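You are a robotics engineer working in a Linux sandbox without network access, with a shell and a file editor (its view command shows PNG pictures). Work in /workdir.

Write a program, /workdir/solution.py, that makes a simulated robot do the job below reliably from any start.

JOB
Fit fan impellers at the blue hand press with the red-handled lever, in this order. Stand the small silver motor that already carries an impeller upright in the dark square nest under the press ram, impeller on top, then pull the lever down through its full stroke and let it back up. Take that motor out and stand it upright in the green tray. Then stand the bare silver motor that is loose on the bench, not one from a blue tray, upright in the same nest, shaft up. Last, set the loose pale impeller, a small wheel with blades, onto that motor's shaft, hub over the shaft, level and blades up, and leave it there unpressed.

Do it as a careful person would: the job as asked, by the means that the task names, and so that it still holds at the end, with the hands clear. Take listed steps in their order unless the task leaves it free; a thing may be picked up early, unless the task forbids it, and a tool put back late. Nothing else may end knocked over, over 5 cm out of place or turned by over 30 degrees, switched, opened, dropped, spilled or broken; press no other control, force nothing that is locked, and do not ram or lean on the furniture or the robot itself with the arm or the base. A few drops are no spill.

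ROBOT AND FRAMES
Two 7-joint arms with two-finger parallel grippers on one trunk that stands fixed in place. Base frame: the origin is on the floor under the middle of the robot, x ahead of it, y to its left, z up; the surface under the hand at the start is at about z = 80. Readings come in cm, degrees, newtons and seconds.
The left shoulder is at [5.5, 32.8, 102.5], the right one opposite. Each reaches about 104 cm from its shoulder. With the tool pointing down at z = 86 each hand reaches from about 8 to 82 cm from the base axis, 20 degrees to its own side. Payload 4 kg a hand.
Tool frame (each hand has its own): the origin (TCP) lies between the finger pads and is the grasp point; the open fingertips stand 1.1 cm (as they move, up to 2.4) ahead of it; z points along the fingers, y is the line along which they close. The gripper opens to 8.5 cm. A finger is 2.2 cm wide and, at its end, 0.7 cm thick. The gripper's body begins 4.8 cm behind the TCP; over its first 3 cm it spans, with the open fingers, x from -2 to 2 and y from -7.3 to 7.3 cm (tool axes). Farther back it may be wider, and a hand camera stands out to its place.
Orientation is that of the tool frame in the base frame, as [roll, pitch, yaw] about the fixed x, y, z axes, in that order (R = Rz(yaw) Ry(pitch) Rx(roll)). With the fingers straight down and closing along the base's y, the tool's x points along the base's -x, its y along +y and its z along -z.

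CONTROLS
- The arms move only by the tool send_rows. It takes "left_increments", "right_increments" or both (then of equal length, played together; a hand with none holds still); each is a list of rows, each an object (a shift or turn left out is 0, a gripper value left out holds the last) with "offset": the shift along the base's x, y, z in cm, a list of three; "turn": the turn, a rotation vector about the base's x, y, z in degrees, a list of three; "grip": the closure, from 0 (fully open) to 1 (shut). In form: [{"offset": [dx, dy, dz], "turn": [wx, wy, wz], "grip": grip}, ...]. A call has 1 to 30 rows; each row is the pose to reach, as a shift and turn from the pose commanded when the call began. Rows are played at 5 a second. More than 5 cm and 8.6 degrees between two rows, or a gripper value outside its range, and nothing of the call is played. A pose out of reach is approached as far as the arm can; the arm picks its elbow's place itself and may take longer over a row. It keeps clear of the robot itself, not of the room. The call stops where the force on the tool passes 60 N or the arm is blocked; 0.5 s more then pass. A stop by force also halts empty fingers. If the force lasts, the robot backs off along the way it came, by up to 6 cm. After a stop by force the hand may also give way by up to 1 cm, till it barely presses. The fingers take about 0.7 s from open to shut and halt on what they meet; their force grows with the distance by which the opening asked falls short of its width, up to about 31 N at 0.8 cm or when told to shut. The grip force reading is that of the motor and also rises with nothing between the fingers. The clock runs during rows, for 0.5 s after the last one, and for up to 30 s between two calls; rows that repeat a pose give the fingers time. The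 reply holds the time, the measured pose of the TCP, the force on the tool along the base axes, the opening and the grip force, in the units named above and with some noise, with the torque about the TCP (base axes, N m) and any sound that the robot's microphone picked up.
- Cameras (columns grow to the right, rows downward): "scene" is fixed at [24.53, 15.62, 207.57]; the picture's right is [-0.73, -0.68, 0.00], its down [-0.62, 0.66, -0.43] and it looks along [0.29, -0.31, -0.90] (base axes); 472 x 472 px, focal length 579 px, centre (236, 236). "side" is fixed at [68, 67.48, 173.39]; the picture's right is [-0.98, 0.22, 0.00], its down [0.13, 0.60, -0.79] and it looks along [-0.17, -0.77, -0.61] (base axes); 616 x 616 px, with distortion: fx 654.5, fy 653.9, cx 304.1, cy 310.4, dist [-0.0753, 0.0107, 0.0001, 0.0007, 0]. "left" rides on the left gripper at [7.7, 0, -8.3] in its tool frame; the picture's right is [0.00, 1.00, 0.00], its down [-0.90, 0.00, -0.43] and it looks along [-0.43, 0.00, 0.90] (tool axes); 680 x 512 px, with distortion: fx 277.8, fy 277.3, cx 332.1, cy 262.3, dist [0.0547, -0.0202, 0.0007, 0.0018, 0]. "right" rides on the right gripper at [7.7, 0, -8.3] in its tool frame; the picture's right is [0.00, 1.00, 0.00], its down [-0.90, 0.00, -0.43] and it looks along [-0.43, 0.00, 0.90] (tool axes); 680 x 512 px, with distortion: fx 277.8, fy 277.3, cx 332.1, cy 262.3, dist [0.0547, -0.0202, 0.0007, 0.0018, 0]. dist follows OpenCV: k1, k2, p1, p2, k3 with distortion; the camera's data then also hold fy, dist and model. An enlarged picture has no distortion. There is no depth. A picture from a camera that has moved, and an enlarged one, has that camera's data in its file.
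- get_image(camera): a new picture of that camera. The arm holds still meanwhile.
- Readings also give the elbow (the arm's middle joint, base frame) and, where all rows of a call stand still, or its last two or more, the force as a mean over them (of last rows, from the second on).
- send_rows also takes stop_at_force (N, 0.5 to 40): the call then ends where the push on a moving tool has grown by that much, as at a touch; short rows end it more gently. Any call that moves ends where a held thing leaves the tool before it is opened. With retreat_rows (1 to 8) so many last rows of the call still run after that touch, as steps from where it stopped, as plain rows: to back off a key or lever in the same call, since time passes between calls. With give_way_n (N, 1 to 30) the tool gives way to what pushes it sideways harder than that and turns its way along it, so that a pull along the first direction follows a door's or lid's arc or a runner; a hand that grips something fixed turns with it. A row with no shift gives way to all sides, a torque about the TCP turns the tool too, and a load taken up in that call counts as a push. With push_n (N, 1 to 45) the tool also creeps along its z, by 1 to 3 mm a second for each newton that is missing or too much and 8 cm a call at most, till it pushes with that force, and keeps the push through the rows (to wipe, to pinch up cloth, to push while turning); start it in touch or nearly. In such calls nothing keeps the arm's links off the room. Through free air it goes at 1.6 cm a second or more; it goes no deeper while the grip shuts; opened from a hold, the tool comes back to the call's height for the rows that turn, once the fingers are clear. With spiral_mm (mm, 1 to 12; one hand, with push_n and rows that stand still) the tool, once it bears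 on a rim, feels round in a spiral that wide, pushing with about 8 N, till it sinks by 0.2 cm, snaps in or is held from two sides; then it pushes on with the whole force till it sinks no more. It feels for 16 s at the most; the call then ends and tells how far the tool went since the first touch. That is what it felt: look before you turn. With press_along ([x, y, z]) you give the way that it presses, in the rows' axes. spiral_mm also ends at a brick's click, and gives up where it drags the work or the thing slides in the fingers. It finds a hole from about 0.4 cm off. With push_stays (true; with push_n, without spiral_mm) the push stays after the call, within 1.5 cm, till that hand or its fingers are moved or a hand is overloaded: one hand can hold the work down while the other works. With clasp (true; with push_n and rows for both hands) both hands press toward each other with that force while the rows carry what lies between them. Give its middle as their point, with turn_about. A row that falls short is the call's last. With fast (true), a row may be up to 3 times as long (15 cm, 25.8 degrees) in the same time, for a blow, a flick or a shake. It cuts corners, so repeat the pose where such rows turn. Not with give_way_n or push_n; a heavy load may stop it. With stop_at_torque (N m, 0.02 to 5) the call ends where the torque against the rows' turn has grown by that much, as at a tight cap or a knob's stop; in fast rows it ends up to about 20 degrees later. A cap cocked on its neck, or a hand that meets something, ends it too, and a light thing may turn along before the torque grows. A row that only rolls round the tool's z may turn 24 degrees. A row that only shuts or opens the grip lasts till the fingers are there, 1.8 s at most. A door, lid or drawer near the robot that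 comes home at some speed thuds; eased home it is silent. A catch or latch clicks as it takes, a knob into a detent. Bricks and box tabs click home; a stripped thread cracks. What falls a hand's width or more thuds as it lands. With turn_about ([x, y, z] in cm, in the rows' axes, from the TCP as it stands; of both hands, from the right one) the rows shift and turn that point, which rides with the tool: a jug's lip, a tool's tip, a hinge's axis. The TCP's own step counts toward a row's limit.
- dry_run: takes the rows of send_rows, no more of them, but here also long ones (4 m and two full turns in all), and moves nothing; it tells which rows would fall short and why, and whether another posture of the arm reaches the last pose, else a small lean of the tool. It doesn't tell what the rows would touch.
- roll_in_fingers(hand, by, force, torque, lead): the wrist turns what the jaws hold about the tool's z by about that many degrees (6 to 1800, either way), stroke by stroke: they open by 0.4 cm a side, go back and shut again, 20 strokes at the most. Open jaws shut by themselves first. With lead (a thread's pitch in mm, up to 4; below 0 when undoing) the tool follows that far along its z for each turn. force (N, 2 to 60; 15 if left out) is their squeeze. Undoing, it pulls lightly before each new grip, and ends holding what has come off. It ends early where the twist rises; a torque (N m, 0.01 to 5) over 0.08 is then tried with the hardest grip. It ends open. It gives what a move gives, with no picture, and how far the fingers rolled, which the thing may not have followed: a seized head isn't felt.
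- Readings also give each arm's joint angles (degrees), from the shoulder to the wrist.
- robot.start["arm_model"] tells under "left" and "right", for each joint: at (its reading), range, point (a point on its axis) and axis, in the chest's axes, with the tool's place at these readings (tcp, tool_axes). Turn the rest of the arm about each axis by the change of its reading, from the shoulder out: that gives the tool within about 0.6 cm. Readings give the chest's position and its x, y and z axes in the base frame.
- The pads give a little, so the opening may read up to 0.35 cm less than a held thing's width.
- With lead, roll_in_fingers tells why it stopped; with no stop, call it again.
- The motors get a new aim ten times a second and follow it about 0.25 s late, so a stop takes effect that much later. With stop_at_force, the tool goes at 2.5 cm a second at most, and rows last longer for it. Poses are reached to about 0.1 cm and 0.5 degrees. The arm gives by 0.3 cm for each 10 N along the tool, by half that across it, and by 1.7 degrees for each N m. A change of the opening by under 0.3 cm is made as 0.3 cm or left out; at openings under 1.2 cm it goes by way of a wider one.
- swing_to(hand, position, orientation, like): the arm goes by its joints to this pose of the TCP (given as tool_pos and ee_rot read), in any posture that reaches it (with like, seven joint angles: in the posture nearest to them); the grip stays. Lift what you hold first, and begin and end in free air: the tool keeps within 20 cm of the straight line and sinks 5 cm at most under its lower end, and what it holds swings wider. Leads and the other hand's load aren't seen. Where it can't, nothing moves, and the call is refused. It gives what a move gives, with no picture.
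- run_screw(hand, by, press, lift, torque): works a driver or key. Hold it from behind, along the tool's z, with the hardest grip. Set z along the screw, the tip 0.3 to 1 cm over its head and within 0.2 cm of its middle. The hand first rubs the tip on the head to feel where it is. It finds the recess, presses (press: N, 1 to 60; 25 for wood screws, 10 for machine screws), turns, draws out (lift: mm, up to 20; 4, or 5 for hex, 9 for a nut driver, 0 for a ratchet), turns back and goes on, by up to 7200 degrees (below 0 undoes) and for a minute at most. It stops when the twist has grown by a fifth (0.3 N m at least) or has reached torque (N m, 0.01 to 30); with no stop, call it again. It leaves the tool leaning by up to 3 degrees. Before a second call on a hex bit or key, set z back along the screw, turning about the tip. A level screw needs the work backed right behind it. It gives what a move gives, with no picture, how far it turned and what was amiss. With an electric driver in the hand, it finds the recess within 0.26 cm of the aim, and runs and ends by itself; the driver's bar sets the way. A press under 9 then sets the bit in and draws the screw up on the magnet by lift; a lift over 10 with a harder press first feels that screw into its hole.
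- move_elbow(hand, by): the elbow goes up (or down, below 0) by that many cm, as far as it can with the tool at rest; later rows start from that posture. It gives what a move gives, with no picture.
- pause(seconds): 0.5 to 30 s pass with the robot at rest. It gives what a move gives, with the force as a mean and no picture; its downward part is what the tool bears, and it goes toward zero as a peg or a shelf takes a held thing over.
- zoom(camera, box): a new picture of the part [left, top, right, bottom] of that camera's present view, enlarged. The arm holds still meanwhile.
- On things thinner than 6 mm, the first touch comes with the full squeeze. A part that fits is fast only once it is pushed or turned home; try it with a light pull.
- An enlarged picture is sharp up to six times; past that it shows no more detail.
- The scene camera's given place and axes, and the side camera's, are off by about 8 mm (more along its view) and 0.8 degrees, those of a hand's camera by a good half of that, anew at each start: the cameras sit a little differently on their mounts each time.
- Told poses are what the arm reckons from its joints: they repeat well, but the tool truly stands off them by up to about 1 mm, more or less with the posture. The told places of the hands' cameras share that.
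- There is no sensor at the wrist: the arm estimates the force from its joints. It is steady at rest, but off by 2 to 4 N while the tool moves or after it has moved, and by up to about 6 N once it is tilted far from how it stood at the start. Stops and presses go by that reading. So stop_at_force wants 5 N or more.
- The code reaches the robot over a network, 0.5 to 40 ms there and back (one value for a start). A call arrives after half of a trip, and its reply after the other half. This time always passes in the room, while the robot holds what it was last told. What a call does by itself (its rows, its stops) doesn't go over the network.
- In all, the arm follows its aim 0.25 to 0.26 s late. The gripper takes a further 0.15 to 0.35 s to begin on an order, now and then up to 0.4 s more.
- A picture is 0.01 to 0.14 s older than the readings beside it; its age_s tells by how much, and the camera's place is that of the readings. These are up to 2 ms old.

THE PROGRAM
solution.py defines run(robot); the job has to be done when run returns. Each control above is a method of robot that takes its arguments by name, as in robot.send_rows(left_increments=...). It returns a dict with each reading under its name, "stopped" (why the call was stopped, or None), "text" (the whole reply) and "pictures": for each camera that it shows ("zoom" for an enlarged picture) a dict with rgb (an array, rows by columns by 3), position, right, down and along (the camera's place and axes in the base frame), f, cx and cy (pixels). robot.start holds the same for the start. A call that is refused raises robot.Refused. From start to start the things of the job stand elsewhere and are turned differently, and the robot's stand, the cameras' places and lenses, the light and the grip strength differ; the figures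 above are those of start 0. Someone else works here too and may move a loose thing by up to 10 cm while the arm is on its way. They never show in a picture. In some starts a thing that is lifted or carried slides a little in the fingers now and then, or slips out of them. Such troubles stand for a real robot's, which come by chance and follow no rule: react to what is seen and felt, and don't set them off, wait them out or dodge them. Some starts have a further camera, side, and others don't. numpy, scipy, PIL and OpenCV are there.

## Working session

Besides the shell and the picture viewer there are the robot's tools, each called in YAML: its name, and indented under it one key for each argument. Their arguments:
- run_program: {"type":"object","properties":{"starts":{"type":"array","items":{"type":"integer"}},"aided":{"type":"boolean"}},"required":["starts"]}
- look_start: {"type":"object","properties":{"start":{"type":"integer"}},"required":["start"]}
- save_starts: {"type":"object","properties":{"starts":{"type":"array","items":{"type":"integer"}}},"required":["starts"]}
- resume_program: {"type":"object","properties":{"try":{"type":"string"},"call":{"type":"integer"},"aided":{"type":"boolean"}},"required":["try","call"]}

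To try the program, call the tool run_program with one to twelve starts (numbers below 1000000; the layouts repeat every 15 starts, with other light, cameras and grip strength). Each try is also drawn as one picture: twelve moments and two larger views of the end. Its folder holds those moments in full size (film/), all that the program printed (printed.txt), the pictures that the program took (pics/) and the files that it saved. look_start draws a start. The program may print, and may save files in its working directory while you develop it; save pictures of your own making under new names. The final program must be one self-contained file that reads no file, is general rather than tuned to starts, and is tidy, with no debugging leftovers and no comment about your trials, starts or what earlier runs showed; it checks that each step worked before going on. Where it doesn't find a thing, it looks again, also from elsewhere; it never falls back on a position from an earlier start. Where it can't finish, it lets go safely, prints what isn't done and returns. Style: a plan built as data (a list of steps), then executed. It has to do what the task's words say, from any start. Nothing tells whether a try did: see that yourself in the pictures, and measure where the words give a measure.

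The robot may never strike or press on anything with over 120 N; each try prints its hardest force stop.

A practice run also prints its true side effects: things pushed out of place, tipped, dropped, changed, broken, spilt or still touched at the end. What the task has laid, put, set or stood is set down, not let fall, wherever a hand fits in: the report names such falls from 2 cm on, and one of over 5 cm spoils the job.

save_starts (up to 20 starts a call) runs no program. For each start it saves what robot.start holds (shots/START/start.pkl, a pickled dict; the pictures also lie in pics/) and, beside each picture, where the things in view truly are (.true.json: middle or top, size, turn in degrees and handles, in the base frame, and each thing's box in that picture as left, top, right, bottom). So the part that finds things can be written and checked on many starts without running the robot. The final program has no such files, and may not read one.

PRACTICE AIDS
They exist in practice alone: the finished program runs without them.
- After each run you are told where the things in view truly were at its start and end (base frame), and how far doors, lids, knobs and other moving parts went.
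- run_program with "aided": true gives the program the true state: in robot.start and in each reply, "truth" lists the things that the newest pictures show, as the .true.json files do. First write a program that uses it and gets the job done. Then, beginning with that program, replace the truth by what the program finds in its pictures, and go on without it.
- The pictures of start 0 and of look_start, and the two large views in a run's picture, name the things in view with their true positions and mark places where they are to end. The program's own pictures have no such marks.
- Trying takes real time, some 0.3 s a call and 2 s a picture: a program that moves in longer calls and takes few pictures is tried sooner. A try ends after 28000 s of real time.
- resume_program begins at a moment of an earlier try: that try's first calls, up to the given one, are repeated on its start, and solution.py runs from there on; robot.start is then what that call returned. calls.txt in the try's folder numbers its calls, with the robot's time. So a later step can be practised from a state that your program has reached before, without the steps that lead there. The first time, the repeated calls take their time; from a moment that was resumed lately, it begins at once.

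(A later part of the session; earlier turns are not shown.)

run_program:
  starts: [173,174,175,176,177,178,179,180,181,182,183,184]

```text
start 173: the program ran to its end; ended at 236 s after 147 calls; force stops 0; side effects: none; picture: runs/048_start173/film.png
truly, at the start (base frame, cm): motor with loose impeller middle [56.9, 25.3, 82.6], turned 25.0 degrees; arbor press nest top [78.0, 8.0, 83.8], turned -90.0 degrees; arbor press lever middle [84.5, 2.0, 116.3], turned to -0.0 degrees (shut 0.0, open 100.0); passed tray top [45.7, -22.9, 80.4], turned 111.0 degrees; untested small motor middle [66.0, -7.3, 82.6], turned -16.0 degrees; unchecked impeller middle [49.9, -2.2, 80.8], turned -107.0 degrees; impeller middle [56.9, 25.3, 85.5], slid to 0.0 (shut 0.0, open 0.5); passed tray middle [45.7, -22.9, 81.5], turned 111.0 degrees; motor reject tray middle [50.0, -45.7, 82.5], turned 0.0 degrees; motor tester ram middle [80.0, -25.0, 103.9], slid to 0.0 (shut 0.0, open 8.5)
truly, at the end (base frame, cm): arbor press nest top [78.0, 8.0, 83.8], turned -90.0 degrees; arbor press lever middle [84.5, 2.0, 116.3], turned to -0.0 degrees (shut 0.0, open 100.0); passed tray top [45.7, -22.9, 80.4], turned 111.0 degrees; untested small motor middle [77.9, 8.0, 86.4], turned 19.0 degrees; unchecked impeller middle [77.9, 8.0, 89.9], turned -50.0 degrees; arbor press ram middle [78.0, 8.0, 106.5], slid to 0.0 (shut 0.0, open 6.0); motor tester ram middle [80.0, -25.0, 103.9], slid to 0.0 (shut 0.0, open 8.5); motor bench tools drawer middle [52.0, -18.0, 69.0], slid to 0.0 (shut 0.0, open 35.2); passed tray middle [45.7, -22.9, 81.5], turned 111.0 degrees
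truly, parts that move: arbor press lever turns from 0 (shut) to 100 (open) degrees: -0 at the start, -0 to 99.9 on the way, -0 at the end; impeller slides from 0 (shut) to 5 (open) mm: 0 at the start, 0 to 5 on the way, 5 at the end; motor tester ram slides from 0 (shut) to 85 (open) mm: 0 at the start, 0 to 0 on the way, 0 at the end; arbor press ram slides from 0 (shut) to 60 (open) mm: -0 at the start, -0 to 59.9 on the way, 0 at the end; motor bench tools drawer slides from 0 (shut) to 352 (open) mm: 0 at the start, 0 to 0 on the way, 0 at the end; motor tester power switch turns from 0 (shut) to 70 (open) degrees: 0 at the start, 0 to 0 on the way, 0 at the end; motor tester start button slides from 0 (shut) to 4 (open) mm: -0 at the start, -0 to -0 on the way, -0 at the end; motor bench impellers drawer slides from 0 (shut) to 352 (open) mm: 0 at the start, 0 to 0 on the way, 0 at the end
The job is done.

start 174: the program ran to its end; ended at 420 s after 241 calls; force stops 0; side effects: none; picture: runs/048_start174/film.png
truly, at the start (base frame, cm): motor with loose impeller middle [65.9, 39.8, 82.6], turned 89.0 degrees; arbor press nest top [73.0, 23.0, 83.8], turned -90.0 degrees; arbor press lever middle [79.5, 17.0, 116.3], turned to -0.0 degrees (shut 0.0, open 100.0); passed tray top [58.1, -25.7, 80.4], turned -22.0 degrees; untested small motor middle [58.6, 11.6, 82.6], turned 174.0 degrees; unchecked impeller middle [48.7, 13.7, 80.8], turned 11.0 degrees; motor reject tray middle [45.0, -50.3, 82.5], turned 0.0 degrees; arbor press ram middle [73.0, 23.0, 106.5], slid to -0.0 (shut 0.0, open 6.0); passed tray middle [58.1, -25.7, 81.5], turned -22.0 degrees; impeller middle [65.9, 39.8, 85.5], slid to 0.0 (shut 0.0, open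 0.5); impeller balancer power switch middle [56.5, -56.0, 84.0], turned to 0.0 degrees (shut 0.0, open 70.0)
truly, at the end (base frame, cm): motor with loose impeller middle [60.6, -30.5, 83.0], turned 31.0 degrees; arbor press nest top [73.0, 23.0, 83.8], turned -90.0 degrees; arbor press lever middle [79.5, 17.0, 116.3], turned to -0.0 degrees (shut 0.0, open 100.0); passed tray top [58.1, -25.7, 80.4], turned -22.0 degrees; untested small motor middle [73.1, 23.0, 86.4], turned 175.0 degrees; unchecked impeller middle [73.1, 23.0, 89.9], turned -16.0 degrees; arbor press ram middle [73.0, 23.0, 106.5], slid to 0.0 (shut 0.0, open 6.0); motor tester ram middle [75.0, -10.0, 103.9], slid to 0.0 (shut 0.0, open 8.5); motor bench tools drawer middle [47.0, -3.0, 69.0], slid to 0.0 (shut 0.0, open 35.2); to check tray middle [43.0, -75.3, 81.5], turned -90.0 degrees; motor reject tray middle [45.0, -50.3, 82.5], turned 0.0 degrees
truly, parts that move: arbor press lever turns from 0 (shut) to 100 (open) degrees: -0 at the start, -0 to 100 on the way, -0 at the end; arbor press ram slides from 0 (shut) to 60 (open) mm: -0 at the start, -0 to 60 on the way, 0 at the end; impeller slides from 0 (shut) to 5 (open) mm: 0 at the start, 0 to 5 on the way, 5 at the end; impeller balancer power switch turns from 0 (shut) to 70 (open) degrees: 0 at the start, 0 to 0 on the way, 0 at the end; motor tester ram slides from 0 (shut) to 85 (open) mm: 0 at the start, 0 to 0 on the way, 0 at the end; motor bench tools drawer slides from 0 (shut) to 352 (open) mm: 0 at the start, 0 to 0 on the way, 0 at the end; motor tester power switch turns from 0 (shut) to 70 (open) degrees: 0 at the start, 0 to 0 on the way, 0 at the end; motor tester start button slides from 0 (shut) to 4 (open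) mm: -0 at the start, -0 to -0 on the way, -0 at the end
Trouble while trying to stand that motor in the green tray: the arm was stopped: stopped in row 30 (left hand): the held thing left the tool; the commanded pose is now the measured one.
Trouble while trying to stand that motor in the green tray: the fingers did not close on the fallen pressed motor.
The job is done.

start 175: the program ran to its end; ended at 227 s after 144 calls; force stops 0; side effects: none; picture: runs/048_start175/film.png
truly, at the start (base frame, cm): motor with loose impeller middle [53.3, 8.0, 82.6], turned 56.0 degrees; arbor press nest top [68.0, 8.0, 83.8], turned -90.0 degrees; arbor press lever middle [74.5, 2.0, 116.3], turned to -0.0 degrees (shut 0.0, open 100.0); passed tray top [49.6, -43.7, 80.4], turned -164.0 degrees; untested small motor middle [34.4, -13.2, 82.6], turned -100.0 degrees; unchecked impeller middle [51.3, -14.2, 80.8], turned 22.0 degrees; motor tester ram middle [70.0, -25.0, 103.9], slid to 0.0 (shut 0.0, open 8.5); passed tray middle [49.6, -43.7, 81.5], turned -164.0 degrees; arbor press ram middle [68.0, 8.0, 106.5], slid to -0.0 (shut 0.0, open 6.0); impeller middle [53.3, 8.0, 85.5], slid to 0.0 (shut 0.0, open 0.5); motor tester power switch middle [67.5, -37.7, 84.8], turned to 0.0 degrees (shut 0.0, open 70.0); motor tester start button middle [68.1, -43.0, 84.5], slid to -0.0 (shut 0.0, open 0.4); motor reject tray middle [40.0, -64.4, 82.5], turned 0.0 degrees
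truly, at the end (base frame, cm): motor with loose impeller middle [56.4, -36.7, 83.0], turned 17.0 degrees; arbor press nest top [68.0, 8.0, 83.8], turned -90.0 degrees; arbor press lever middle [74.5, 2.0, 116.3], turned to -0.0 degrees (shut 0.0, open 100.0); passed tray top [49.6, -43.7, 80.4], turned -164.0 degrees; untested small motor middle [68.1, 8.1, 86.4], turned -12.0 degrees; unchecked impeller middle [68.1, 8.1, 89.9], turned 35.0 degrees; arbor press ram middle [68.0, 8.0, 106.5], slid to 0.0 (shut 0.0, open 6.0); motor tester ram middle [70.0, -25.0, 103.9], slid to 0.0 (shut 0.0, open 8.5); motor reject tray middle [40.0, -64.4, 82.5], turned 0.0 degrees; motor bench tools drawer middle [42.0, -18.0, 69.0], slid to 0.0 (shut 0.0, open 35.2)
truly, parts that move: arbor press lever turns from 0 (shut) to 100 (open) degrees: -0 at the start, -0 to 100 on the way, -0 at the end; motor tester ram slides from 0 (shut) to 85 (open) mm: 0 at the start, 0 to 0 on the way, 0 at the end; arbor press ram slides from 0 (shut) to 60 (open) mm: -0 at the start, -0 to 60 on the way, 0 at the end; impeller slides from 0 (shut) to 5 (open) mm: 0 at the start, 0 to 5 on the way, 5 at the end; motor tester power switch turns from 0 (shut) to 70 (open) degrees: 0 at the start, 0 to 0 on the way, 0 at the end; motor tester start button slides from 0 (shut) to 4 (open) mm: -0 at the start, -0 to -0 on the way, -0 at the end; impeller balancer power switch turns from 0 (shut) to 70 (open) degrees: 0 at the start, 0 to 0 on the way, 0 at the end; motor bench tools drawer slides from 0 (shut) to 352 (open) mm: 0 at the start, 0 to 0 on the way, 0 at the end
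The job is done.

start 176: the program ran to its end; ended at 235 s after 147 calls; force stops 0; side effects: none; picture: runs/048_start176/film.png
truly, at the start (base frame, cm): motor with loose impeller middle [54.9, 22.8, 82.6], turned 72.0 degrees; arbor press nest top [68.0, 8.0, 83.8], turned -90.0 degrees; arbor press lever middle [74.5, 2.0, 116.3], turned to -0.0 degrees (shut 0.0, open 100.0); passed tray top [39.5, -21.6, 80.4], turned 87.0 degrees; untested small motor middle [54.5, 16.0, 82.6], turned -14.0 degrees; unchecked impeller middle [40.7, -1.4, 80.8], turned 124.0 degrees; impeller middle [54.9, 22.8, 85.5], slid to 0.0 (shut 0.0, open 0.5); motor reject tray middle [40.0, -47.3, 82.5], turned 0.0 degrees; passed tray middle [39.5, -21.6, 81.5], turned 87.0 degrees; motor tester ram middle [70.0, -25.0, 103.9], slid to 0.0 (shut 0.0, open 8.5); arbor press ram middle [68.0, 8.0, 106.5], slid to -0.0 (shut 0.0, open 6.0); motor tester power switch middle [67.5, -37.7, 84.8], turned to 0.0 degrees (shut 0.0, open 70.0); motor tester start button middle [68.1, -43.0, 84.5], slid to -0.0 (shut 0.0, open 0.4)
truly, at the end (base frame, cm): motor with loose impeller middle [42.8, -26.1, 83.0], turned 64.0 degrees; arbor press nest top [68.0, 8.0, 83.8], turned -90.0 degrees; arbor press lever middle [74.5, 2.0, 116.3], turned to -0.0 degrees (shut 0.0, open 100.0); passed tray top [39.5, -21.6, 80.4], turned 87.0 degrees; untested small motor middle [68.1, 7.9, 86.4], turned -34.0 degrees; unchecked impeller middle [68.1, 7.9, 89.9], turned -160.0 degrees; arbor press ram middle [68.0, 8.0, 106.5], slid to 0.0 (shut 0.0, open 6.0); passed tray middle [39.5, -21.6, 81.5], turned 87.0 degrees; motor tester ram middle [70.0, -25.0, 103.9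], slid to 0.0 (shut 0.0, open 8.5); impeller middle [42.8, -26.1, 85.4], slid to 0.5 (shut 0.0, open 0.5); motor bench tools drawer middle [42.0, -18.0, 69.0], slid to 0.0 (shut 0.0, open 35.2); to check tray middle [38.0, -72.3, 81.5], turned -90.0 degrees; motor reject tray middle [40.0, -47.3, 82.5], turned 0.0 degrees
truly, parts that move: arbor press lever turns from 0 (shut) to 100 (open) degrees: -0 at the start, -0 to 100 on the way, -0 at the end; impeller slides from 0 (shut) to 5 (open) mm: 0 at the start, 0 to 5 on the way, 5 at the end; motor tester ram slides from 0 (shut) to 85 (open) mm: 0 at the start, 0 to 0 on the way, 0 at the end; arbor press ram slides from 0 (shut) to 60 (open) mm: -0 at the start, -0 to 60 on the way, 0 at the end; motor tester power switch turns from 0 (shut) to 70 (open) degrees: 0 at the start, 0 to 0 on the way, 0 at the end; motor tester start button slides from 0 (shut) to 4 (open) mm: -0 at the start, -0 to -0 on the way, -0 at the end; impeller balancer power switch turns from 0 (shut) to 70 (open) degrees: 0 at the start, 0 to 0 on the way, 0 at the end; motor bench tools drawer slides from 0 (shut) to 352 (open) mm: 0 at the start, 0 to 0 on the way, 0 at the end
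The job is done.

start 177: the program ran to its end; ended at 237 s after 146 calls; force stops 0; side effects: none; picture: runs/048_start177/film.png
truly, at the start (base frame, cm): motor with loose impeller middle [48.7, 25.9, 82.6], turned 24.0 degrees; arbor press nest top [68.0, 13.0, 83.8], turned -90.0 degrees; arbor press lever middle [74.5, 7.0, 116.3], turned to -0.0 degrees (shut 0.0, open 100.0); passed tray top [41.3, -24.1, 80.4], turned -95.0 degrees; untested small motor middle [51.1, 32.9, 82.6], turned -143.0 degrees; unchecked impeller middle [41.4, -5.9, 80.8], turned -26.0 degrees; impeller middle [48.7, 25.9, 85.5], slid to 0.0 (shut 0.0, open 0.5); passed tray middle [41.3, -24.1, 81.5], turned -95.0 degrees; motor reject tray middle [40.0, -46.2, 82.5], turned 0.0 degrees; motor tester ram middle [70.0, -20.0, 103.9], slid to 0.0 (shut 0.0, open 8.5); arbor press ram middle [68.0, 13.0, 106.5], slid to -0.0 (shut 0.0, open 6.0); motor tester power switch middle [67.5, -32.7, 84.8], turned to 0.0 degrees (shut 0.0, open 70.0); motor tester start button middle [68.1, -38.0, 84.5], slid to -0.0 (shut 0.0, open 0.4)
truly, at the end (base frame, cm): motor with loose impeller middle [44.5, -28.5, 83.0], turned -39.0 degrees; arbor press nest top [68.0, 13.0, 83.8], turned -90.0 degrees; arbor press lever middle [74.5, 7.0, 116.3], turned to -0.0 degrees (shut 0.0, open 100.0); passed tray top [41.3, -24.1, 80.4], turned -95.0 degrees; untested small motor middle [68.0, 13.1, 86.4], turned 177.0 degrees; unchecked impeller middle [68.0, 13.1, 89.9], turned 50.0 degrees; arbor press ram middle [68.0, 13.0, 106.5], slid to 0.0 (shut 0.0, open 6.0); motor tester ram middle [70.0, -20.0, 103.9], slid to 0.0 (shut 0.0, open 8.5); to check tray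 middle [38.0, -71.2, 81.5], turned -90.0 degrees; motor bench tools drawer middle [42.0, -13.0, 69.0], slid to 0.0 (shut 0.0, open 35.2); motor reject tray middle [40.0, -46.2, 82.5], turned 0.0 degrees; passed tray middle [41.3, -24.1, 81.5], turned -95.0 degrees
truly, parts that move: arbor press lever turns from 0 (shut) to 100 (open) degrees: -0 at the start, -0 to 100 on the way, -0 at the end; impeller slides from 0 (shut) to 5 (open) mm: 0 at the start, 0 to 5 on the way, 5 at the end; motor tester ram slides from 0 (shut) to 85 (open) mm: 0 at the start, 0 to 0 on the way, 0 at the end; arbor press ram slides from 0 (shut) to 60 (open) mm: -0 at the start, -0 to 60 on the way, 0 at the end; motor tester power switch turns from 0 (shut) to 70 (open) degrees: 0 at the start, 0 to 0 on the way, 0 at the end; motor tester start button slides from 0 (shut) to 4 (open) mm: -0 at the start, -0 to -0 on the way, -0 at the end; impeller balancer power switch turns from 0 (shut) to 70 (open) degrees: 0 at the start, 0 to 0 on the way, 0 at the end; motor bench tools drawer slides from 0 (shut) to 352 (open) mm: 0 at the start, 0 to 0 on the way, 0 at the end
The job is done.

start 178: the program ran to its end; ended at 234 s after 148 calls; force stops 0; side effects: none; picture: runs/048_start178/film.png
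truly, at the start (base frame, cm): motor with loose impeller middle [69.9, 17.5, 82.6], turned 60.0 degrees; arbor press nest top [78.0, 18.0, 83.8], turned -90.0 degrees; arbor press lever middle [84.5, 12.0, 116.3], turned to -0.0 degrees (shut 0.0, open 100.0); passed tray top [46.5, -20.0, 80.4], turned -168.0 degrees; untested small motor middle [63.2, 6.7, 82.6], turned -164.0 degrees; unchecked impeller middle [54.9, 1.1, 80.8], turned 97.0 degrees; motor reject tray middle [50.0, -41.2, 82.5], turned 0.0 degrees; passed tray middle [46.5, -20.0, 81.5], turned -168.0 degrees; arbor press ram middle [78.0, 18.0, 106.5], slid to -0.0 (shut 0.0, open 6.0)
truly, at the end (base frame, cm): motor with loose impeller middle [54.6, -17.8, 83.0], turned 60.0 degrees; arbor press nest top [78.0, 18.0, 83.8], turned -90.0 degrees; arbor press lever middle [84.5, 12.0, 116.3], turned to -0.0 degrees (shut 0.0, open 100.0); passed tray top [46.5, -20.0, 80.4], turned -169.0 degrees; untested small motor middle [78.0, 17.9, 86.4], turned -163.0 degrees; unchecked impeller middle [78.0, 17.9, 89.9], turned 99.0 degrees; arbor press ram middle [78.0, 18.0, 106.5], slid to 0.0 (shut 0.0, open 6.0); motor tester ram middle [80.0, -15.0, 103.9], slid to 0.0 (shut 0.0, open 8.5); motor bench tools drawer middle [52.0, -8.0, 69.0], slid to 0.0 (shut 0.0, open 35.2); impeller middle [54.6, -17.8, 85.4], slid to 0.5 (shut 0.0, open 0.5)
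truly, parts that move: arbor press lever turns from 0 (shut) to 100 (open) degrees: -0 at the start, -0 to 99.9 on the way, -0 at the end; arbor press ram slides from 0 (shut) to 60 (open) mm: -0 at the start, -0 to 60 on the way, 0 at the end; impeller balancer power switch turns from 0 (shut) to 70 (open) degrees: 0 at the start, 0 to 0 on the way, 0 at the end; impeller slides from 0 (shut) to 5 (open) mm: 0 at the start, 0 to 5 on the way, 5 at the end; motor bench tools drawer slides from 0 (shut) to 352 (open) mm: 0 at the start, 0 to 0 on the way, 0 at the end; motor tester ram slides from 0 (shut) to 85 (open) mm: 0 at the start, 0 to 0 on the way, 0 at the end; motor tester power switch turns from 0 (shut) to 70 (open) degrees: 0 at the start, 0 to 0 on the way, 0 at the end; motor tester start button slides from 0 (shut) to 4 (open) mm: -0 at the start, -0 to -0 on the way, -0 at the end
The job is done.

start 179: the program ran to its end; ended at 233 s after 145 calls; force stops 0; side effects: none; picture: runs/048_start179/film.png
truly, at the start (base frame, cm): motor with loose impeller middle [66.6, 20.7, 82.6], turned -122.0 degrees; arbor press nest top [83.0, 13.0, 83.8], turned -90.0 degrees; arbor press lever middle [89.5, 7.0, 116.3], turned to -0.0 degrees (shut 0.0, open 100.0); passed tray top [57.6, -26.4, 80.4], turned 14.0 degrees; untested small motor middle [54.6, 21.7, 82.6], turned 120.0 degrees; unchecked impeller middle [54.6, -9.0, 80.8], turned 91.0 degrees; passed tray middle [57.6, -26.4, 81.5], turned 14.0 degrees; motor reject tray middle [58.4, -52.0, 82.5], turned 0.0 degrees; impeller middle [66.6, 20.7, 85.5], slid to 0.0 (shut 0.0, open 0.5)
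truly, at the end (base frame, cm): motor with loose impeller middle [66.4, -26.0, 83.0], turned -155.0 degrees; arbor press nest top [83.0, 13.0, 83.8], turned -90.0 degrees; arbor press lever middle [89.5, 7.0, 116.3], turned to -0.0 degrees (shut 0.0, open 100.0); passed tray top [57.6, -26.4, 80.4], turned 14.0 degrees; untested small motor middle [82.7, 13.4, 86.4], turned 115.0 degrees; unchecked impeller middle [82.7, 13.4, 89.9], turned 91.0 degrees; arbor press ram middle [83.0, 13.0, 106.5], slid to 0.0 (shut 0.0, open 6.0); motor tester ram middle [85.0, -20.0, 103.9], slid to 0.0 (shut 0.0, open 8.5); motor bench tools drawer middle [57.0, -13.0, 69.0], slid to 0.0 (shut 0.0, open 35.2); impeller middle [66.4, -26.0, 85.4], slid to 0.5 (shut 0.0, open 0.5); passed tray middle [57.6, -26.4, 81.5], turned 14.0 degrees
truly, parts that move: arbor press lever turns from 0 (shut) to 100 (open) degrees: -0 at the start, -0 to 99.8 on the way, -0 at the end; impeller slides from 0 (shut) to 5 (open) mm: 0 at the start, 0 to 5 on the way, 5 at the end; arbor press ram slides from 0 (shut) to 60 (open) mm: -0 at the start, -0 to 59.9 on the way, 0 at the end; motor bench tools drawer slides from 0 (shut) to 352 (open) mm: 0 at the start, 0 to 0 on the way, 0 at the end; motor tester ram slides from 0 (shut) to 85 (open) mm: 0 at the start, 0 to 0 on the way, 0 at the end; motor tester power switch turns from 0 (shut) to 70 (open) degrees: 0 at the start, 0 to 0 on the way, 0 at the end; motor tester start button slides from 0 (shut) to 4 (open) mm: -0 at the start, -0 to -0 on the way, -0 at the end; impeller balancer power switch turns from 0 (shut) to 70 (open) degrees: 0 at the start, 0 to 0 on the way, 0 at the end
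The job is done.

start 180: the program ran to its end; ended at 603 s after 368 calls; force stops 0; side effects: none; picture: runs/048_start180/film.png
truly, at the start (base frame, cm): motor with loose impeller middle [56.9, 0.5, 82.6], turned 3.0 degrees; arbor press nest top [68.0, 3.0, 83.8], turned -90.0 degrees; arbor press lever middle [74.5, -3.0, 116.3], turned to -0.0 degrees (shut 0.0, open 100.0); passed tray top [49.2, -45.5, 80.4], turned -92.0 degrees; untested small motor middle [47.2, -18.0, 82.6], turned 145.0 degrees; unchecked impeller middle [40.6, -13.8, 80.8], turned 82.0 degrees; motor tester ram middle [70.0, -30.0, 103.9], slid to 0.0 (shut 0.0, open 8.5); passed tray middle [49.2, -45.5, 81.5], turned -92.0 degrees; motor tester power switch middle [67.5, -42.7, 84.8], turned to 0.0 degrees (shut 0.0, open 70.0); arbor press ram middle [68.0, 3.0, 106.5], slid to -0.0 (shut 0.0, open 6.0); motor tester start button middle [68.1, -48.0, 84.5], slid to -0.0 (shut 0.0, open 0.4)
truly, at the end (base frame, cm): motor with loose impeller middle [51.1, -49.9, 83.0], turned -50.0 degrees; arbor press nest top [68.0, 3.0, 83.8], turned -90.0 degrees; arbor press lever middle [74.5, -3.0, 116.3], turned to -0.0 degrees (shut 0.0, open 100.0); passed tray top [49.2, -45.5, 80.4], turned -92.0 degrees; untested small motor middle [68.0, 3.0, 86.4], turned 78.0 degrees; unchecked impeller middle [68.0, 3.0, 89.9], turned 106.0 degrees; arbor press ram middle [68.0, 3.0, 106.5], slid to 0.0 (shut 0.0, open 6.0); motor tester ram middle [70.0, -30.0, 103.9], slid to 0.0 (shut 0.0, open 8.5); motor bench tools drawer middle [42.0, -23.0, 69.0], slid to 0.0 (shut 0.0, open 35.2); motor reject tray middle [40.0, -68.3, 82.5], turned 0.0 degrees
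truly, parts that move: arbor press lever turns from 0 (shut) to 100 (open) degrees: -0 at the start, -0 to 100 on the way, -0 at the end; motor tester ram slides from 0 (shut) to 85 (open) mm: 0 at the start, 0 to 0 on the way, 0 at the end; motor tester power switch turns from 0 (shut) to 70 (open) degrees: 0 at the start, 0 to 0 on the way, 0 at the end; arbor press ram slides from 0 (shut) to 60 (open) mm: -0 at the start, -0 to 60 on the way, 0 at the end; motor tester start button slides from 0 (shut) to 4 (open) mm: -0 at the start, -0 to -0 on the way, -0 at the end; impeller balancer power switch turns from 0 (shut) to 70 (open) degrees: 0 at the start, 0 to 0 on the way, 0 at the end; impeller slides from 0 (shut) to 5 (open) mm: 0 at the start, 0 to 5 on the way, 5 at the end; motor bench tools drawer slides from 0 (shut) to 352 (open) mm: 0 at the start, 0 to 0 on the way, 0 at the end
Trouble while trying to stand that motor in the green tray: the arm was stopped: stopped in row 24 (left hand): the held thing left the tool; the commanded pose is now the measured one.
Trouble while trying to stand the bare motor in the nest: the arm was stopped: stopped in row 25 (left hand): the held thing left the tool; the commanded pose is now the measured one.
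Trouble while trying to set the loose impeller on that shaft: the arm was stopped: stopped in row 19 (left hand): the held thing left the tool; the commanded pose is now the measured one.
Trouble while trying to set the loose impeller on that shaft: the arm was stopped: stopped in row 10 (left hand): the held thing left the tool; the commanded pose is now the measured one.
The job is done.

start 181: the program ran to its end; ended at 237 s after 144 calls; force stops 0; side effects: none; picture: runs/048_start181/film.png
truly, at the start (base frame, cm): motor with loose impeller middle [65.6, 19.3, 82.6], turned 137.0 degrees; arbor press nest top [68.0, 8.0, 83.8], turned -90.0 degrees; arbor press lever middle [74.5, 2.0, 116.3], turned to -0.0 degrees (shut 0.0, open 100.0); passed tray top [37.9, -22.1, 80.4], turned 90.0 degrees; untested small motor middle [51.5, 6.1, 82.6], turned 90.0 degrees; unchecked impeller middle [39.9, -3.9, 80.8], turned -77.0 degrees; passed tray middle [37.9, -22.1, 81.5], turned 90.0 degrees; motor reject tray middle [40.0, -48.1, 82.5], turned 0.0 degrees; motor tester ram middle [70.0, -25.0, 103.9], slid to 0.0 (shut 0.0, open 8.5); arbor press ram middle [68.0, 8.0, 106.5], slid to -0.0 (shut 0.0, open 6.0); motor tester power switch middle [67.5, -37.7, 84.8], turned to 0.0 degrees (shut 0.0, open 70.0); impeller middle [65.6, 19.3, 85.5], slid to 0.0 (shut 0.0, open 0.5); motor tester start button middle [68.1, -43.0, 84.5], slid to -0.0 (shut 0.0, open 0.4)
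truly, at the end (base frame, cm): motor with loose impeller middle [41.3, -26.4, 83.0], turned 178.0 degrees; arbor press nest top [68.0, 8.0, 83.8], turned -90.0 degrees; arbor press lever middle [74.5, 2.0, 116.3], turned to -0.0 degrees (shut 0.0, open 100.0); passed tray top [37.9, -22.1, 80.4], turned 90.0 degrees; untested small motor middle [68.0, 8.0, 86.4], turned 155.0 degrees; unchecked impeller middle [68.0, 8.0, 89.9], turned 0.0 degrees; arbor press ram middle [68.0, 8.0, 106.5], slid to 0.0 (shut 0.0, open 6.0); motor tester ram middle [70.0, -25.0, 103.9], slid to 0.0 (shut 0.0, open 8.5); passed tray middle [37.9, -22.1, 81.5], turned 90.0 degrees; motor bench tools drawer middle [42.0, -18.0, 69.0], slid to 0.0 (shut 0.0, open 35.2); impeller middle [41.3, -26.4, 85.4], slid to 0.5 (shut 0.0, open 0.5); to check tray middle [38.0, -73.1, 81.5], turned -90.0 degrees; motor reject tray middle [40.0, -48.1, 82.5], turned 0.0 degrees
truly, parts that move: arbor press lever turns from 0 (shut) to 100 (open) degrees: -0 at the start, -0 to 100 on the way, -0 at the end; motor tester ram slides from 0 (shut) to 85 (open) mm: 0 at the start, 0 to 0 on the way, 0 at the end; arbor press ram slides from 0 (shut) to 60 (open) mm: -0 at the start, -0 to 60 on the way, 0 at the end; motor tester power switch turns from 0 (shut) to 70 (open) degrees: 0 at the start, 0 to 0 on the way, 0 at the end; impeller slides from 0 (shut) to 5 (open) mm: 0 at the start, 0 to 5 on the way, 5 at the end; motor tester start button slides from 0 (shut) to 4 (open) mm: -0 at the start, -0 to -0 on the way, -0 at the end; impeller balancer power switch turns from 0 (shut) to 70 (open) degrees: 0 at the start, 0 to 0 on the way, 0 at the end; motor bench tools drawer slides from 0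 (shut) to 352 (open) mm: 0 at the start, 0 to 0 on the way, 0 at the end
The job is done.

start 182: the program ran to its end; ended at 272 s after 173 calls; force stops 0; side effects: none; picture: runs/048_start182/film.png
truly, at the start (base frame, cm): motor with loose impeller middle [56.8, 9.9, 82.6], turned 165.0 degrees; arbor press nest top [68.0, 3.0, 83.8], turned -90.0 degrees; arbor press lever middle [74.5, -3.0, 116.3], turned to -0.0 degrees (shut 0.0, open 100.0); passed tray top [50.0, -42.3, 80.4], turned -102.0 degrees; untested small motor middle [64.5, -7.0, 82.6], turned 7.0 degrees; unchecked impeller middle [50.0, -22.0, 80.8], turned -64.0 degrees; motor tester ram middle [70.0, -30.0, 103.9], slid to 0.0 (shut 0.0, open 8.5); passed tray middle [50.0, -42.3, 81.5], turned -102.0 degrees; impeller middle [56.8, 9.9, 85.5], slid to 0.0 (shut 0.0, open 0.5); motor tester power switch middle [67.5, -42.7, 84.8], turned to 0.0 degrees (shut 0.0, open 70.0); arbor press ram middle [68.0, 3.0, 106.5], slid to -0.0 (shut 0.0, open 6.0); motor tester start button middle [68.1, -48.0, 84.5], slid to -0.0 (shut 0.0, open 0.4)
truly, at the end (base frame, cm): motor with loose impeller middle [52.5, -47.2, 83.0], turned 140.0 degrees; arbor press nest top [68.0, 3.0, 83.8], turned -90.0 degrees; arbor press lever middle [74.5, -3.0, 116.3], turned to -0.0 degrees (shut 0.0, open 100.0); passed tray top [50.0, -42.3, 80.4], turned -102.0 degrees; untested small motor middle [68.1, 3.1, 86.4], turned 16.0 degrees; unchecked impeller middle [68.1, 3.1, 89.9], turned -43.0 degrees; arbor press ram middle [68.0, 3.0, 106.5], slid to 0.0 (shut 0.0, open 6.0); motor tester ram middle [70.0, -30.0, 103.9], slid to 0.0 (shut 0.0, open 8.5); motor bench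 tools drawer middle [42.0, -23.0, 69.0], slid to 0.0 (shut 0.0, open 35.2); motor reject tray middle [40.0, -68.7, 82.5], turned 0.0 degrees
truly, parts that move: arbor press lever turns from 0 (shut) to 100 (open) degrees: -0 at the start, -0 to 100 on the way, -0 at the end; motor tester ram slides from 0 (shut) to 85 (open) mm: 0 at the start, 0 to 0 on the way, 0 at the end; impeller slides from 0 (shut) to 5 (open) mm: 0 at the start, 0 to 5 on the way, 5 at the end; motor tester power switch turns from 0 (shut) to 70 (open) degrees: 0 at the start, 0 to 0 on the way, 0 at the end; arbor press ram slides from 0 (shut) to 60 (open) mm: -0 at the start, -0 to 60 on the way, 0 at the end; motor tester start button slides from 0 (shut) to 4 (open) mm: -0 at the start, -0 to -0 on the way, -0 at the end; impeller balancer power switch turns from 0 (shut) to 70 (open) degrees: 0 at the start, 0 to 0 on the way, 0 at the end; motor bench tools drawer slides from 0 (shut) to 352 (open) mm: 0 at the start, 0 to 0 on the way, 0 at the end
The job is done.

start 183: the program ran to its end; ended at 382 s after 225 calls; force stops 0; side effects: none; picture: runs/048_start183/film.png
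truly, at the start (base frame, cm): motor with loose impeller middle [51.6, 8.8, 82.6], turned -58.0 degrees; arbor press nest top [68.0, 8.0, 83.8], turned -90.0 degrees; arbor press lever middle [74.5, 2.0, 116.3], turned to -0.0 degrees (shut 0.0, open 100.0); passed tray top [39.9, -24.6, 80.4], turned -136.0 degrees; untested small motor middle [44.6, 20.5, 82.6], turned 142.0 degrees; unchecked impeller middle [45.3, -3.3, 80.8], turned 5.0 degrees; passed tray middle [39.9, -24.6, 81.5], turned -136.0 degrees; motor tester ram middle [70.0, -25.0, 103.9], slid to 0.0 (shut 0.0, open 8.5); motor reject tray middle [40.0, -51.1, 82.5], turned 0.0 degrees; impeller middle [51.6, 8.8, 85.5], slid to 0.0 (shut 0.0, open 0.5); arbor press ram middle [68.0, 8.0, 106.5], slid to -0.0 (shut 0.0, open 6.0); motor tester power switch middle [67.5, -37.7, 84.8], turned to 0.0 degrees (shut 0.0, open 70.0); motor tester start button middle [68.1, -43.0, 84.5], slid to -0.0 (shut 0.0, open 0.4)
truly, at the end (base frame, cm): motor with loose impeller middle [37.2, -30.1, 83.0], turned -127.0 degrees; arbor press nest top [68.0, 8.0, 83.8], turned -90.0 degrees; arbor press lever middle [74.5, 2.0, 116.3], turned to -0.0 degrees (shut 0.0, open 100.0); passed tray top [39.9, -24.6, 80.4], turned -136.0 degrees; untested small motor middle [68.0, 8.0, 86.4], turned 121.0 degrees; unchecked impeller middle [68.0, 8.0, 89.9], turned 72.0 degrees; arbor press ram middle [68.0, 8.0, 106.5], slid to 0.0 (shut 0.0, open 6.0); motor tester ram middle [70.0, -25.0, 103.9], slid to 0.0 (shut 0.0, open 8.5); motor bench tools drawer middle [42.0, -18.0, 69.0], slid to 0.0 (shut 0.0, open 35.2); passed tray middle [39.9, -24.6, 81.5], turned -136.0 degrees; motor reject tray middle [40.0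, -51.1, 82.5], turned 0.0 degrees; to check tray middle [38.0, -76.1, 81.5], turned -90.0 degrees; impeller middle [37.2, -30.1, 85.4], slid to 0.5 (shut 0.0, open 0.5)
truly, parts that move: arbor press lever turns from 0 (shut) to 100 (open) degrees: -0 at the start, -0 to 100 on the way, -0 at the end; motor tester ram slides from 0 (shut) to 85 (open) mm: 0 at the start, 0 to 0 on the way, 0 at the end; impeller slides from 0 (shut) to 5 (open) mm: 0 at the start, 0 to 5 on the way, 5 at the end; arbor press ram slides from 0 (shut) to 60 (open) mm: -0 at the start, -0 to 60 on the way, 0 at the end; motor tester power switch turns from 0 (shut) to 70 (open) degrees: 0 at the start, 0 to 0 on the way, 0 at the end; motor tester start button slides from 0 (shut) to 4 (open) mm: -0 at the start, -0 to -0 on the way, -0 at the end; impeller balancer power switch turns from 0 (shut) to 70 (open) degrees: 0 at the start, 0 to 0 on the way, 0 at the end; motor bench tools drawer slides from 0 (shut) to 352 (open) mm: 0 at the start, 0 to 0 on the way, 0 at the end
Trouble while trying to stand that motor in the green tray: the pressed motor hangs askew in the fingers.
Trouble while trying to stand that motor in the green tray: the fingers met something on their way down.
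Trouble while getting clear: the arm was stopped: stopped in row 2 (left hand): the held thing left the tool; the commanded pose is now the measured one.
Trouble while trying to stand the bare motor in the nest: the arm was stopped: stopped in row 21 (left hand): the held thing left the tool; the commanded pose is now the measured one.
The job is done.

start 184: the program ran to its end; ended at 435 s after 252 calls; force stops 0; side effects: none; picture: runs/048_start184/film.png
truly, at the start (base frame, cm): motor with loose impeller middle [59.3, 27.4, 82.6], turned 174.0 degrees; arbor press nest top [68.0, 8.0, 83.8], turned -90.0 degrees; arbor press lever middle [74.5, 2.0, 116.3], turned to -0.0 degrees (shut 0.0, open 100.0); passed tray top [35.1, -25.1, 80.4], turned 153.0 degrees; untested small motor middle [43.4, -8.0, 82.6], turned -25.0 degrees; unchecked impeller middle [50.0, -0.7, 80.8], turned 171.0 degrees; passed tray middle [35.1, -25.1, 81.5], turned 153.0 degrees; motor reject tray middle [40.0, -47.8, 82.5], turned 0.0 degrees; motor tester ram middle [70.0, -25.0, 103.9], slid to 0.0 (shut 0.0, open 8.5); impeller middle [59.3, 27.4, 85.5], slid to 0.0 (shut 0.0, open 0.5); arbor press ram middle [68.0, 8.0, 106.5], slid to -0.0 (shut 0.0, open 6.0); motor tester power switch middle [67.5, -37.7, 84.8], turned to 0.0 degrees (shut 0.0, open 70.0); motor tester start button middle [68.1, -43.0, 84.5], slid to -0.0 (shut 0.0, open 0.4)
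truly, at the end (base frame, cm): motor with loose impeller middle [41.1, -32.1, 83.0], turned 89.0 degrees; arbor press nest top [68.0, 8.0, 83.8], turned -90.0 degrees; arbor press lever middle [74.5, 2.0, 116.3], turned to -0.0 degrees (shut 0.0, open 100.0); passed tray top [35.1, -25.1, 80.4], turned 154.0 degrees; untested small motor middle [68.0, 8.0, 86.4], turned 50.0 degrees; unchecked impeller middle [68.0, 8.0, 89.9], turned 149.0 degrees; arbor press ram middle [68.0, 8.0, 106.5], slid to 0.0 (shut 0.0, open 6.0); motor tester ram middle [70.0, -25.0, 103.9], slid to 0.0 (shut 0.0, open 8.5); motor bench tools drawer middle [42.0, -18.0, 69.0], slid to 0.0 (shut 0.0, open 35.2); passed tray middle [35.1, -25.1, 81.5], turned 154.0 degrees; to check tray middle [38.0, -72.8, 81.5], turned -90.0 degrees; impeller middle [41.1, -32.1, 85.4], slid to 0.5 (shut 0.0, open 0.5); motor reject tray middle [40.0, -47.8, 82.5], turned 0.0 degrees
truly, parts that move: arbor press lever turns from 0 (shut) to 100 (open) degrees: -0 at the start, -0 to 100 on the way, -0 at the end; motor tester ram slides from 0 (shut) to 85 (open) mm: 0 at the start, 0 to 0 on the way, 0 at the end; impeller slides from 0 (shut) to 5 (open) mm: 0 at the start, 0 to 5 on the way, 5 at the end; arbor press ram slides from 0 (shut) to 60 (open) mm: -0 at the start, -0 to 60 on the way, 0 at the end; motor tester power switch turns from 0 (shut) to 70 (open) degrees: 0 at the start, 0 to 0 on the way, 0 at the end; motor tester start button slides from 0 (shut) to 4 (open) mm: -0 at the start, -0 to -0 on the way, -0 at the end; impeller balancer power switch turns from 0 (shut) to 70 (open) degrees: 0 at the start, 0 to 0 on the way, 0 at the end; motor bench tools drawer slides from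 0 (shut) to 352 (open) mm: 0 at the start, 0 to 0 on the way, 0 at the end
Trouble while trying to stand the motor that carries an impeller in the nest: the arm was stopped: stopped in row 20 (left hand): the held thing left the tool; the commanded pose is now the measured one.
Trouble while trying to stand the motor that carries an impeller in the nest: the arm was stopped: stopped in row 9 (left hand): the held thing left the tool; the commanded pose is now the measured one.
Trouble while trying to stand the motor that carries an impeller in the nest: the arm was stopped: stopped in row 12 (left hand): the held thing left the tool; the commanded pose is now the measured one.
The job is done.
```

View /workdir/runs/048_start173/film.png

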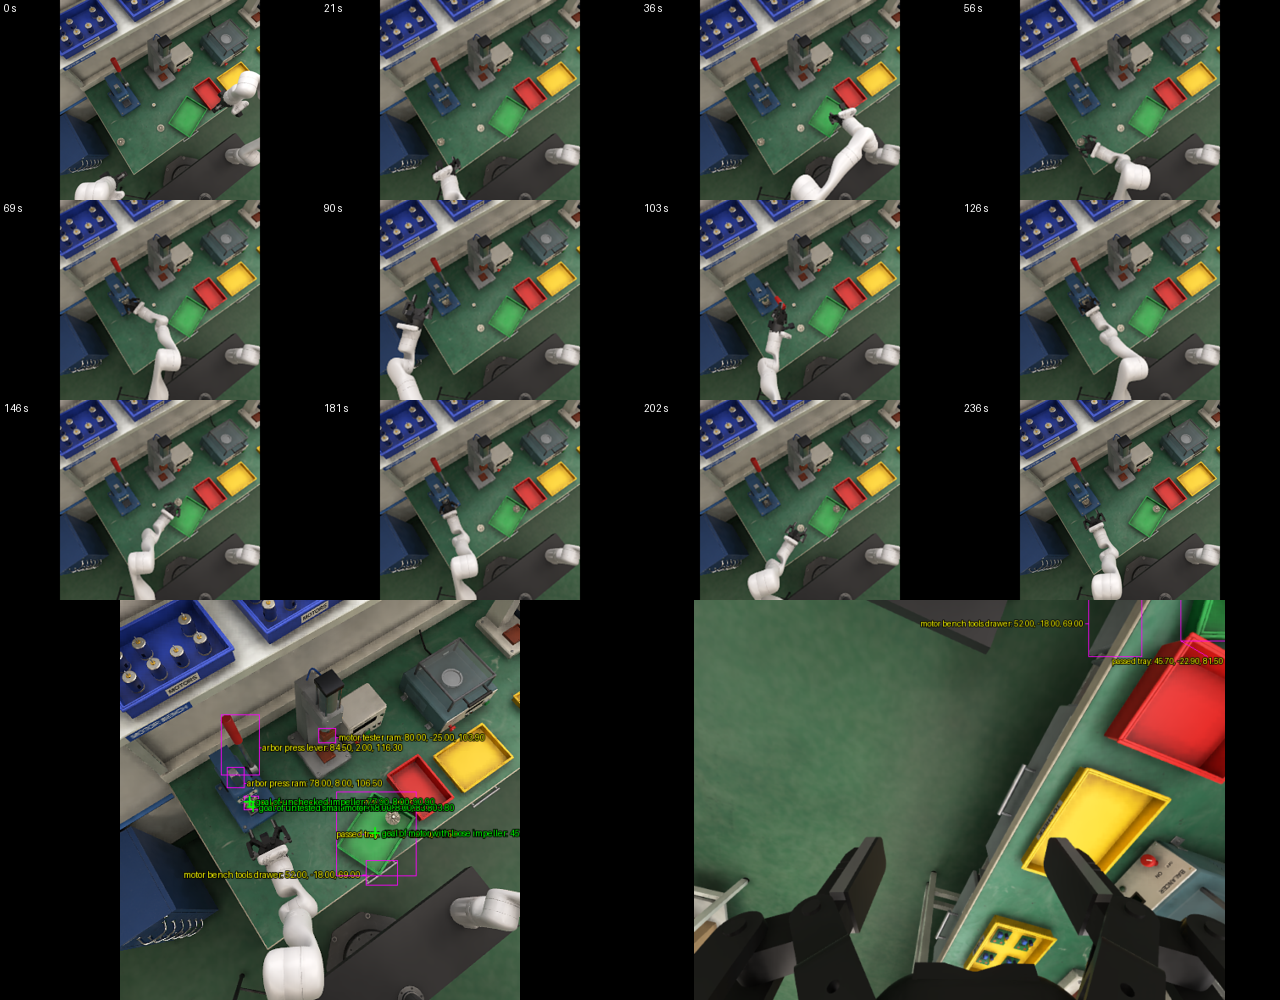

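View /workdir/runs/048_start183/film.png

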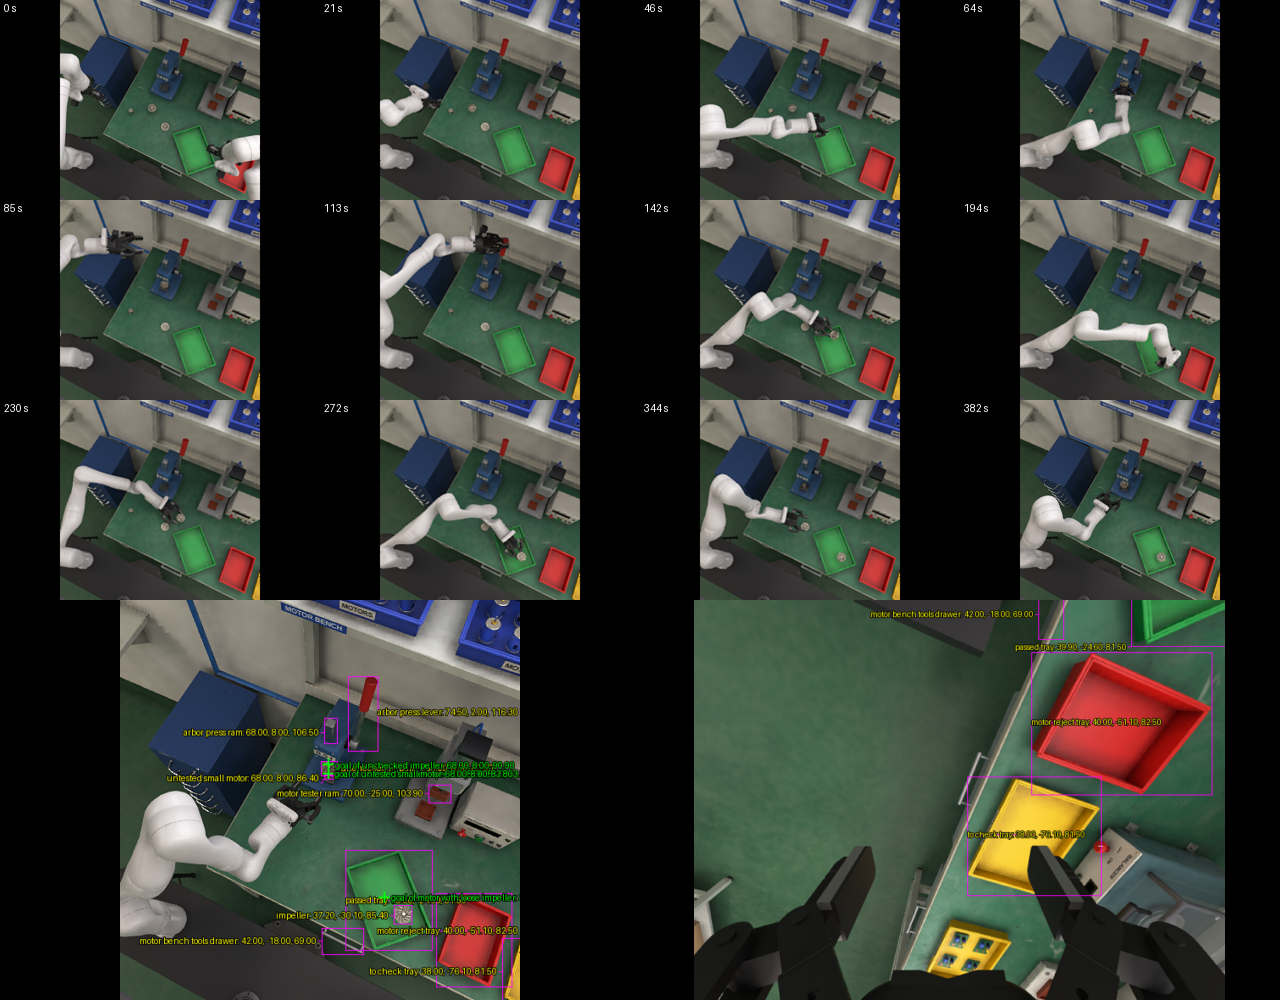

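```bash
cd /workdir && cmp solution.py solution_v48.py && echo "identical to the build that ran" && python3 -c "import ast;ast.parse(open('solution.py').read());print('parses')" && wc -l solution.py && grep -nE "open\(|pickle|np\.load|imread|imwrite|truth|\.save" solution.py | head; grep -nE "^(import|from) " solution.py; grep -n "^PLAN" -A 20 solution.py | head -40
```

```text
identical to the build that ran
parses
1867 solution.py
10:from collections.abc import Callable
11:from contextlib import suppress
12:from dataclasses import dataclass, replace
13:from functools import cache, cached_property, partial
14:from itertools import chain, product
16:import cv2
17:import numpy as np
18:from scipy import ndimage, optimize, spatial
19:from scipy.spatial.transform import Rotation
3:PLAN, at the end of this file, lists the steps; run() carries them out, and tries a step again
4-after a new look where its check fails. The left arm does the work with its fingers nearly level,
5-so that the hand fits under the press head; the right arm stands aside. Things are found by colour
6-in the pictures of the hand's camera and then measured by fitting their edges.
7-
8-Lengths are in cm, angles in degrees and forces in N, in the base frame unless another is named.
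9-"""
10-from collections.abc import Callable
11-from contextlib import suppress
12-from dataclasses import dataclass, replace
13-from functools import cache, cached_property, partial
14-from itertools import chain, product
15-
16-import cv2
17-import numpy as np
18-from scipy import ndimage, optimize, spatial
19-from scipy.spatial.transform import Rotation
20-
21-UP = np.array([0.0, 0.0, 1.0])
22-
23-
--
1832:PLAN = [
1833-    Step("look over the bench", Job.get_ready),
1834-    Step("stand the motor that carries an impeller in the nest", Job.move, (FITTED, Nest())),
1835-    Step("pull the lever through its stroke and let it back up", Job.press_impeller, builds_on=1),
1836-    Step("stand that motor in the green tray", Job.move, (PRESSED, Tray())),
1837-    Step("stand the bare motor in the nest", Job.move, (BARE, Nest())),
1838-    Step("measure where its shaft stands", Job.sight_shaft, builds_on=1),
1839-    Step("set the loose impeller on that shaft", Job.move, (WHEEL, Shaft()), builds_on=2),
1840-    Step("take the hand away", Job.stand_clear),
1841-]
1842-ATTEMPTS = 12
1843-
1844-
1845-def attempt(job, steps):
1846-    """Carry out the steps and tell whether all went well; whatever goes wrong, end with the hand empty and clear."""
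1847-    try:
1848-        for step in steps:
1849-            step.action(job, *step.arguments)
```

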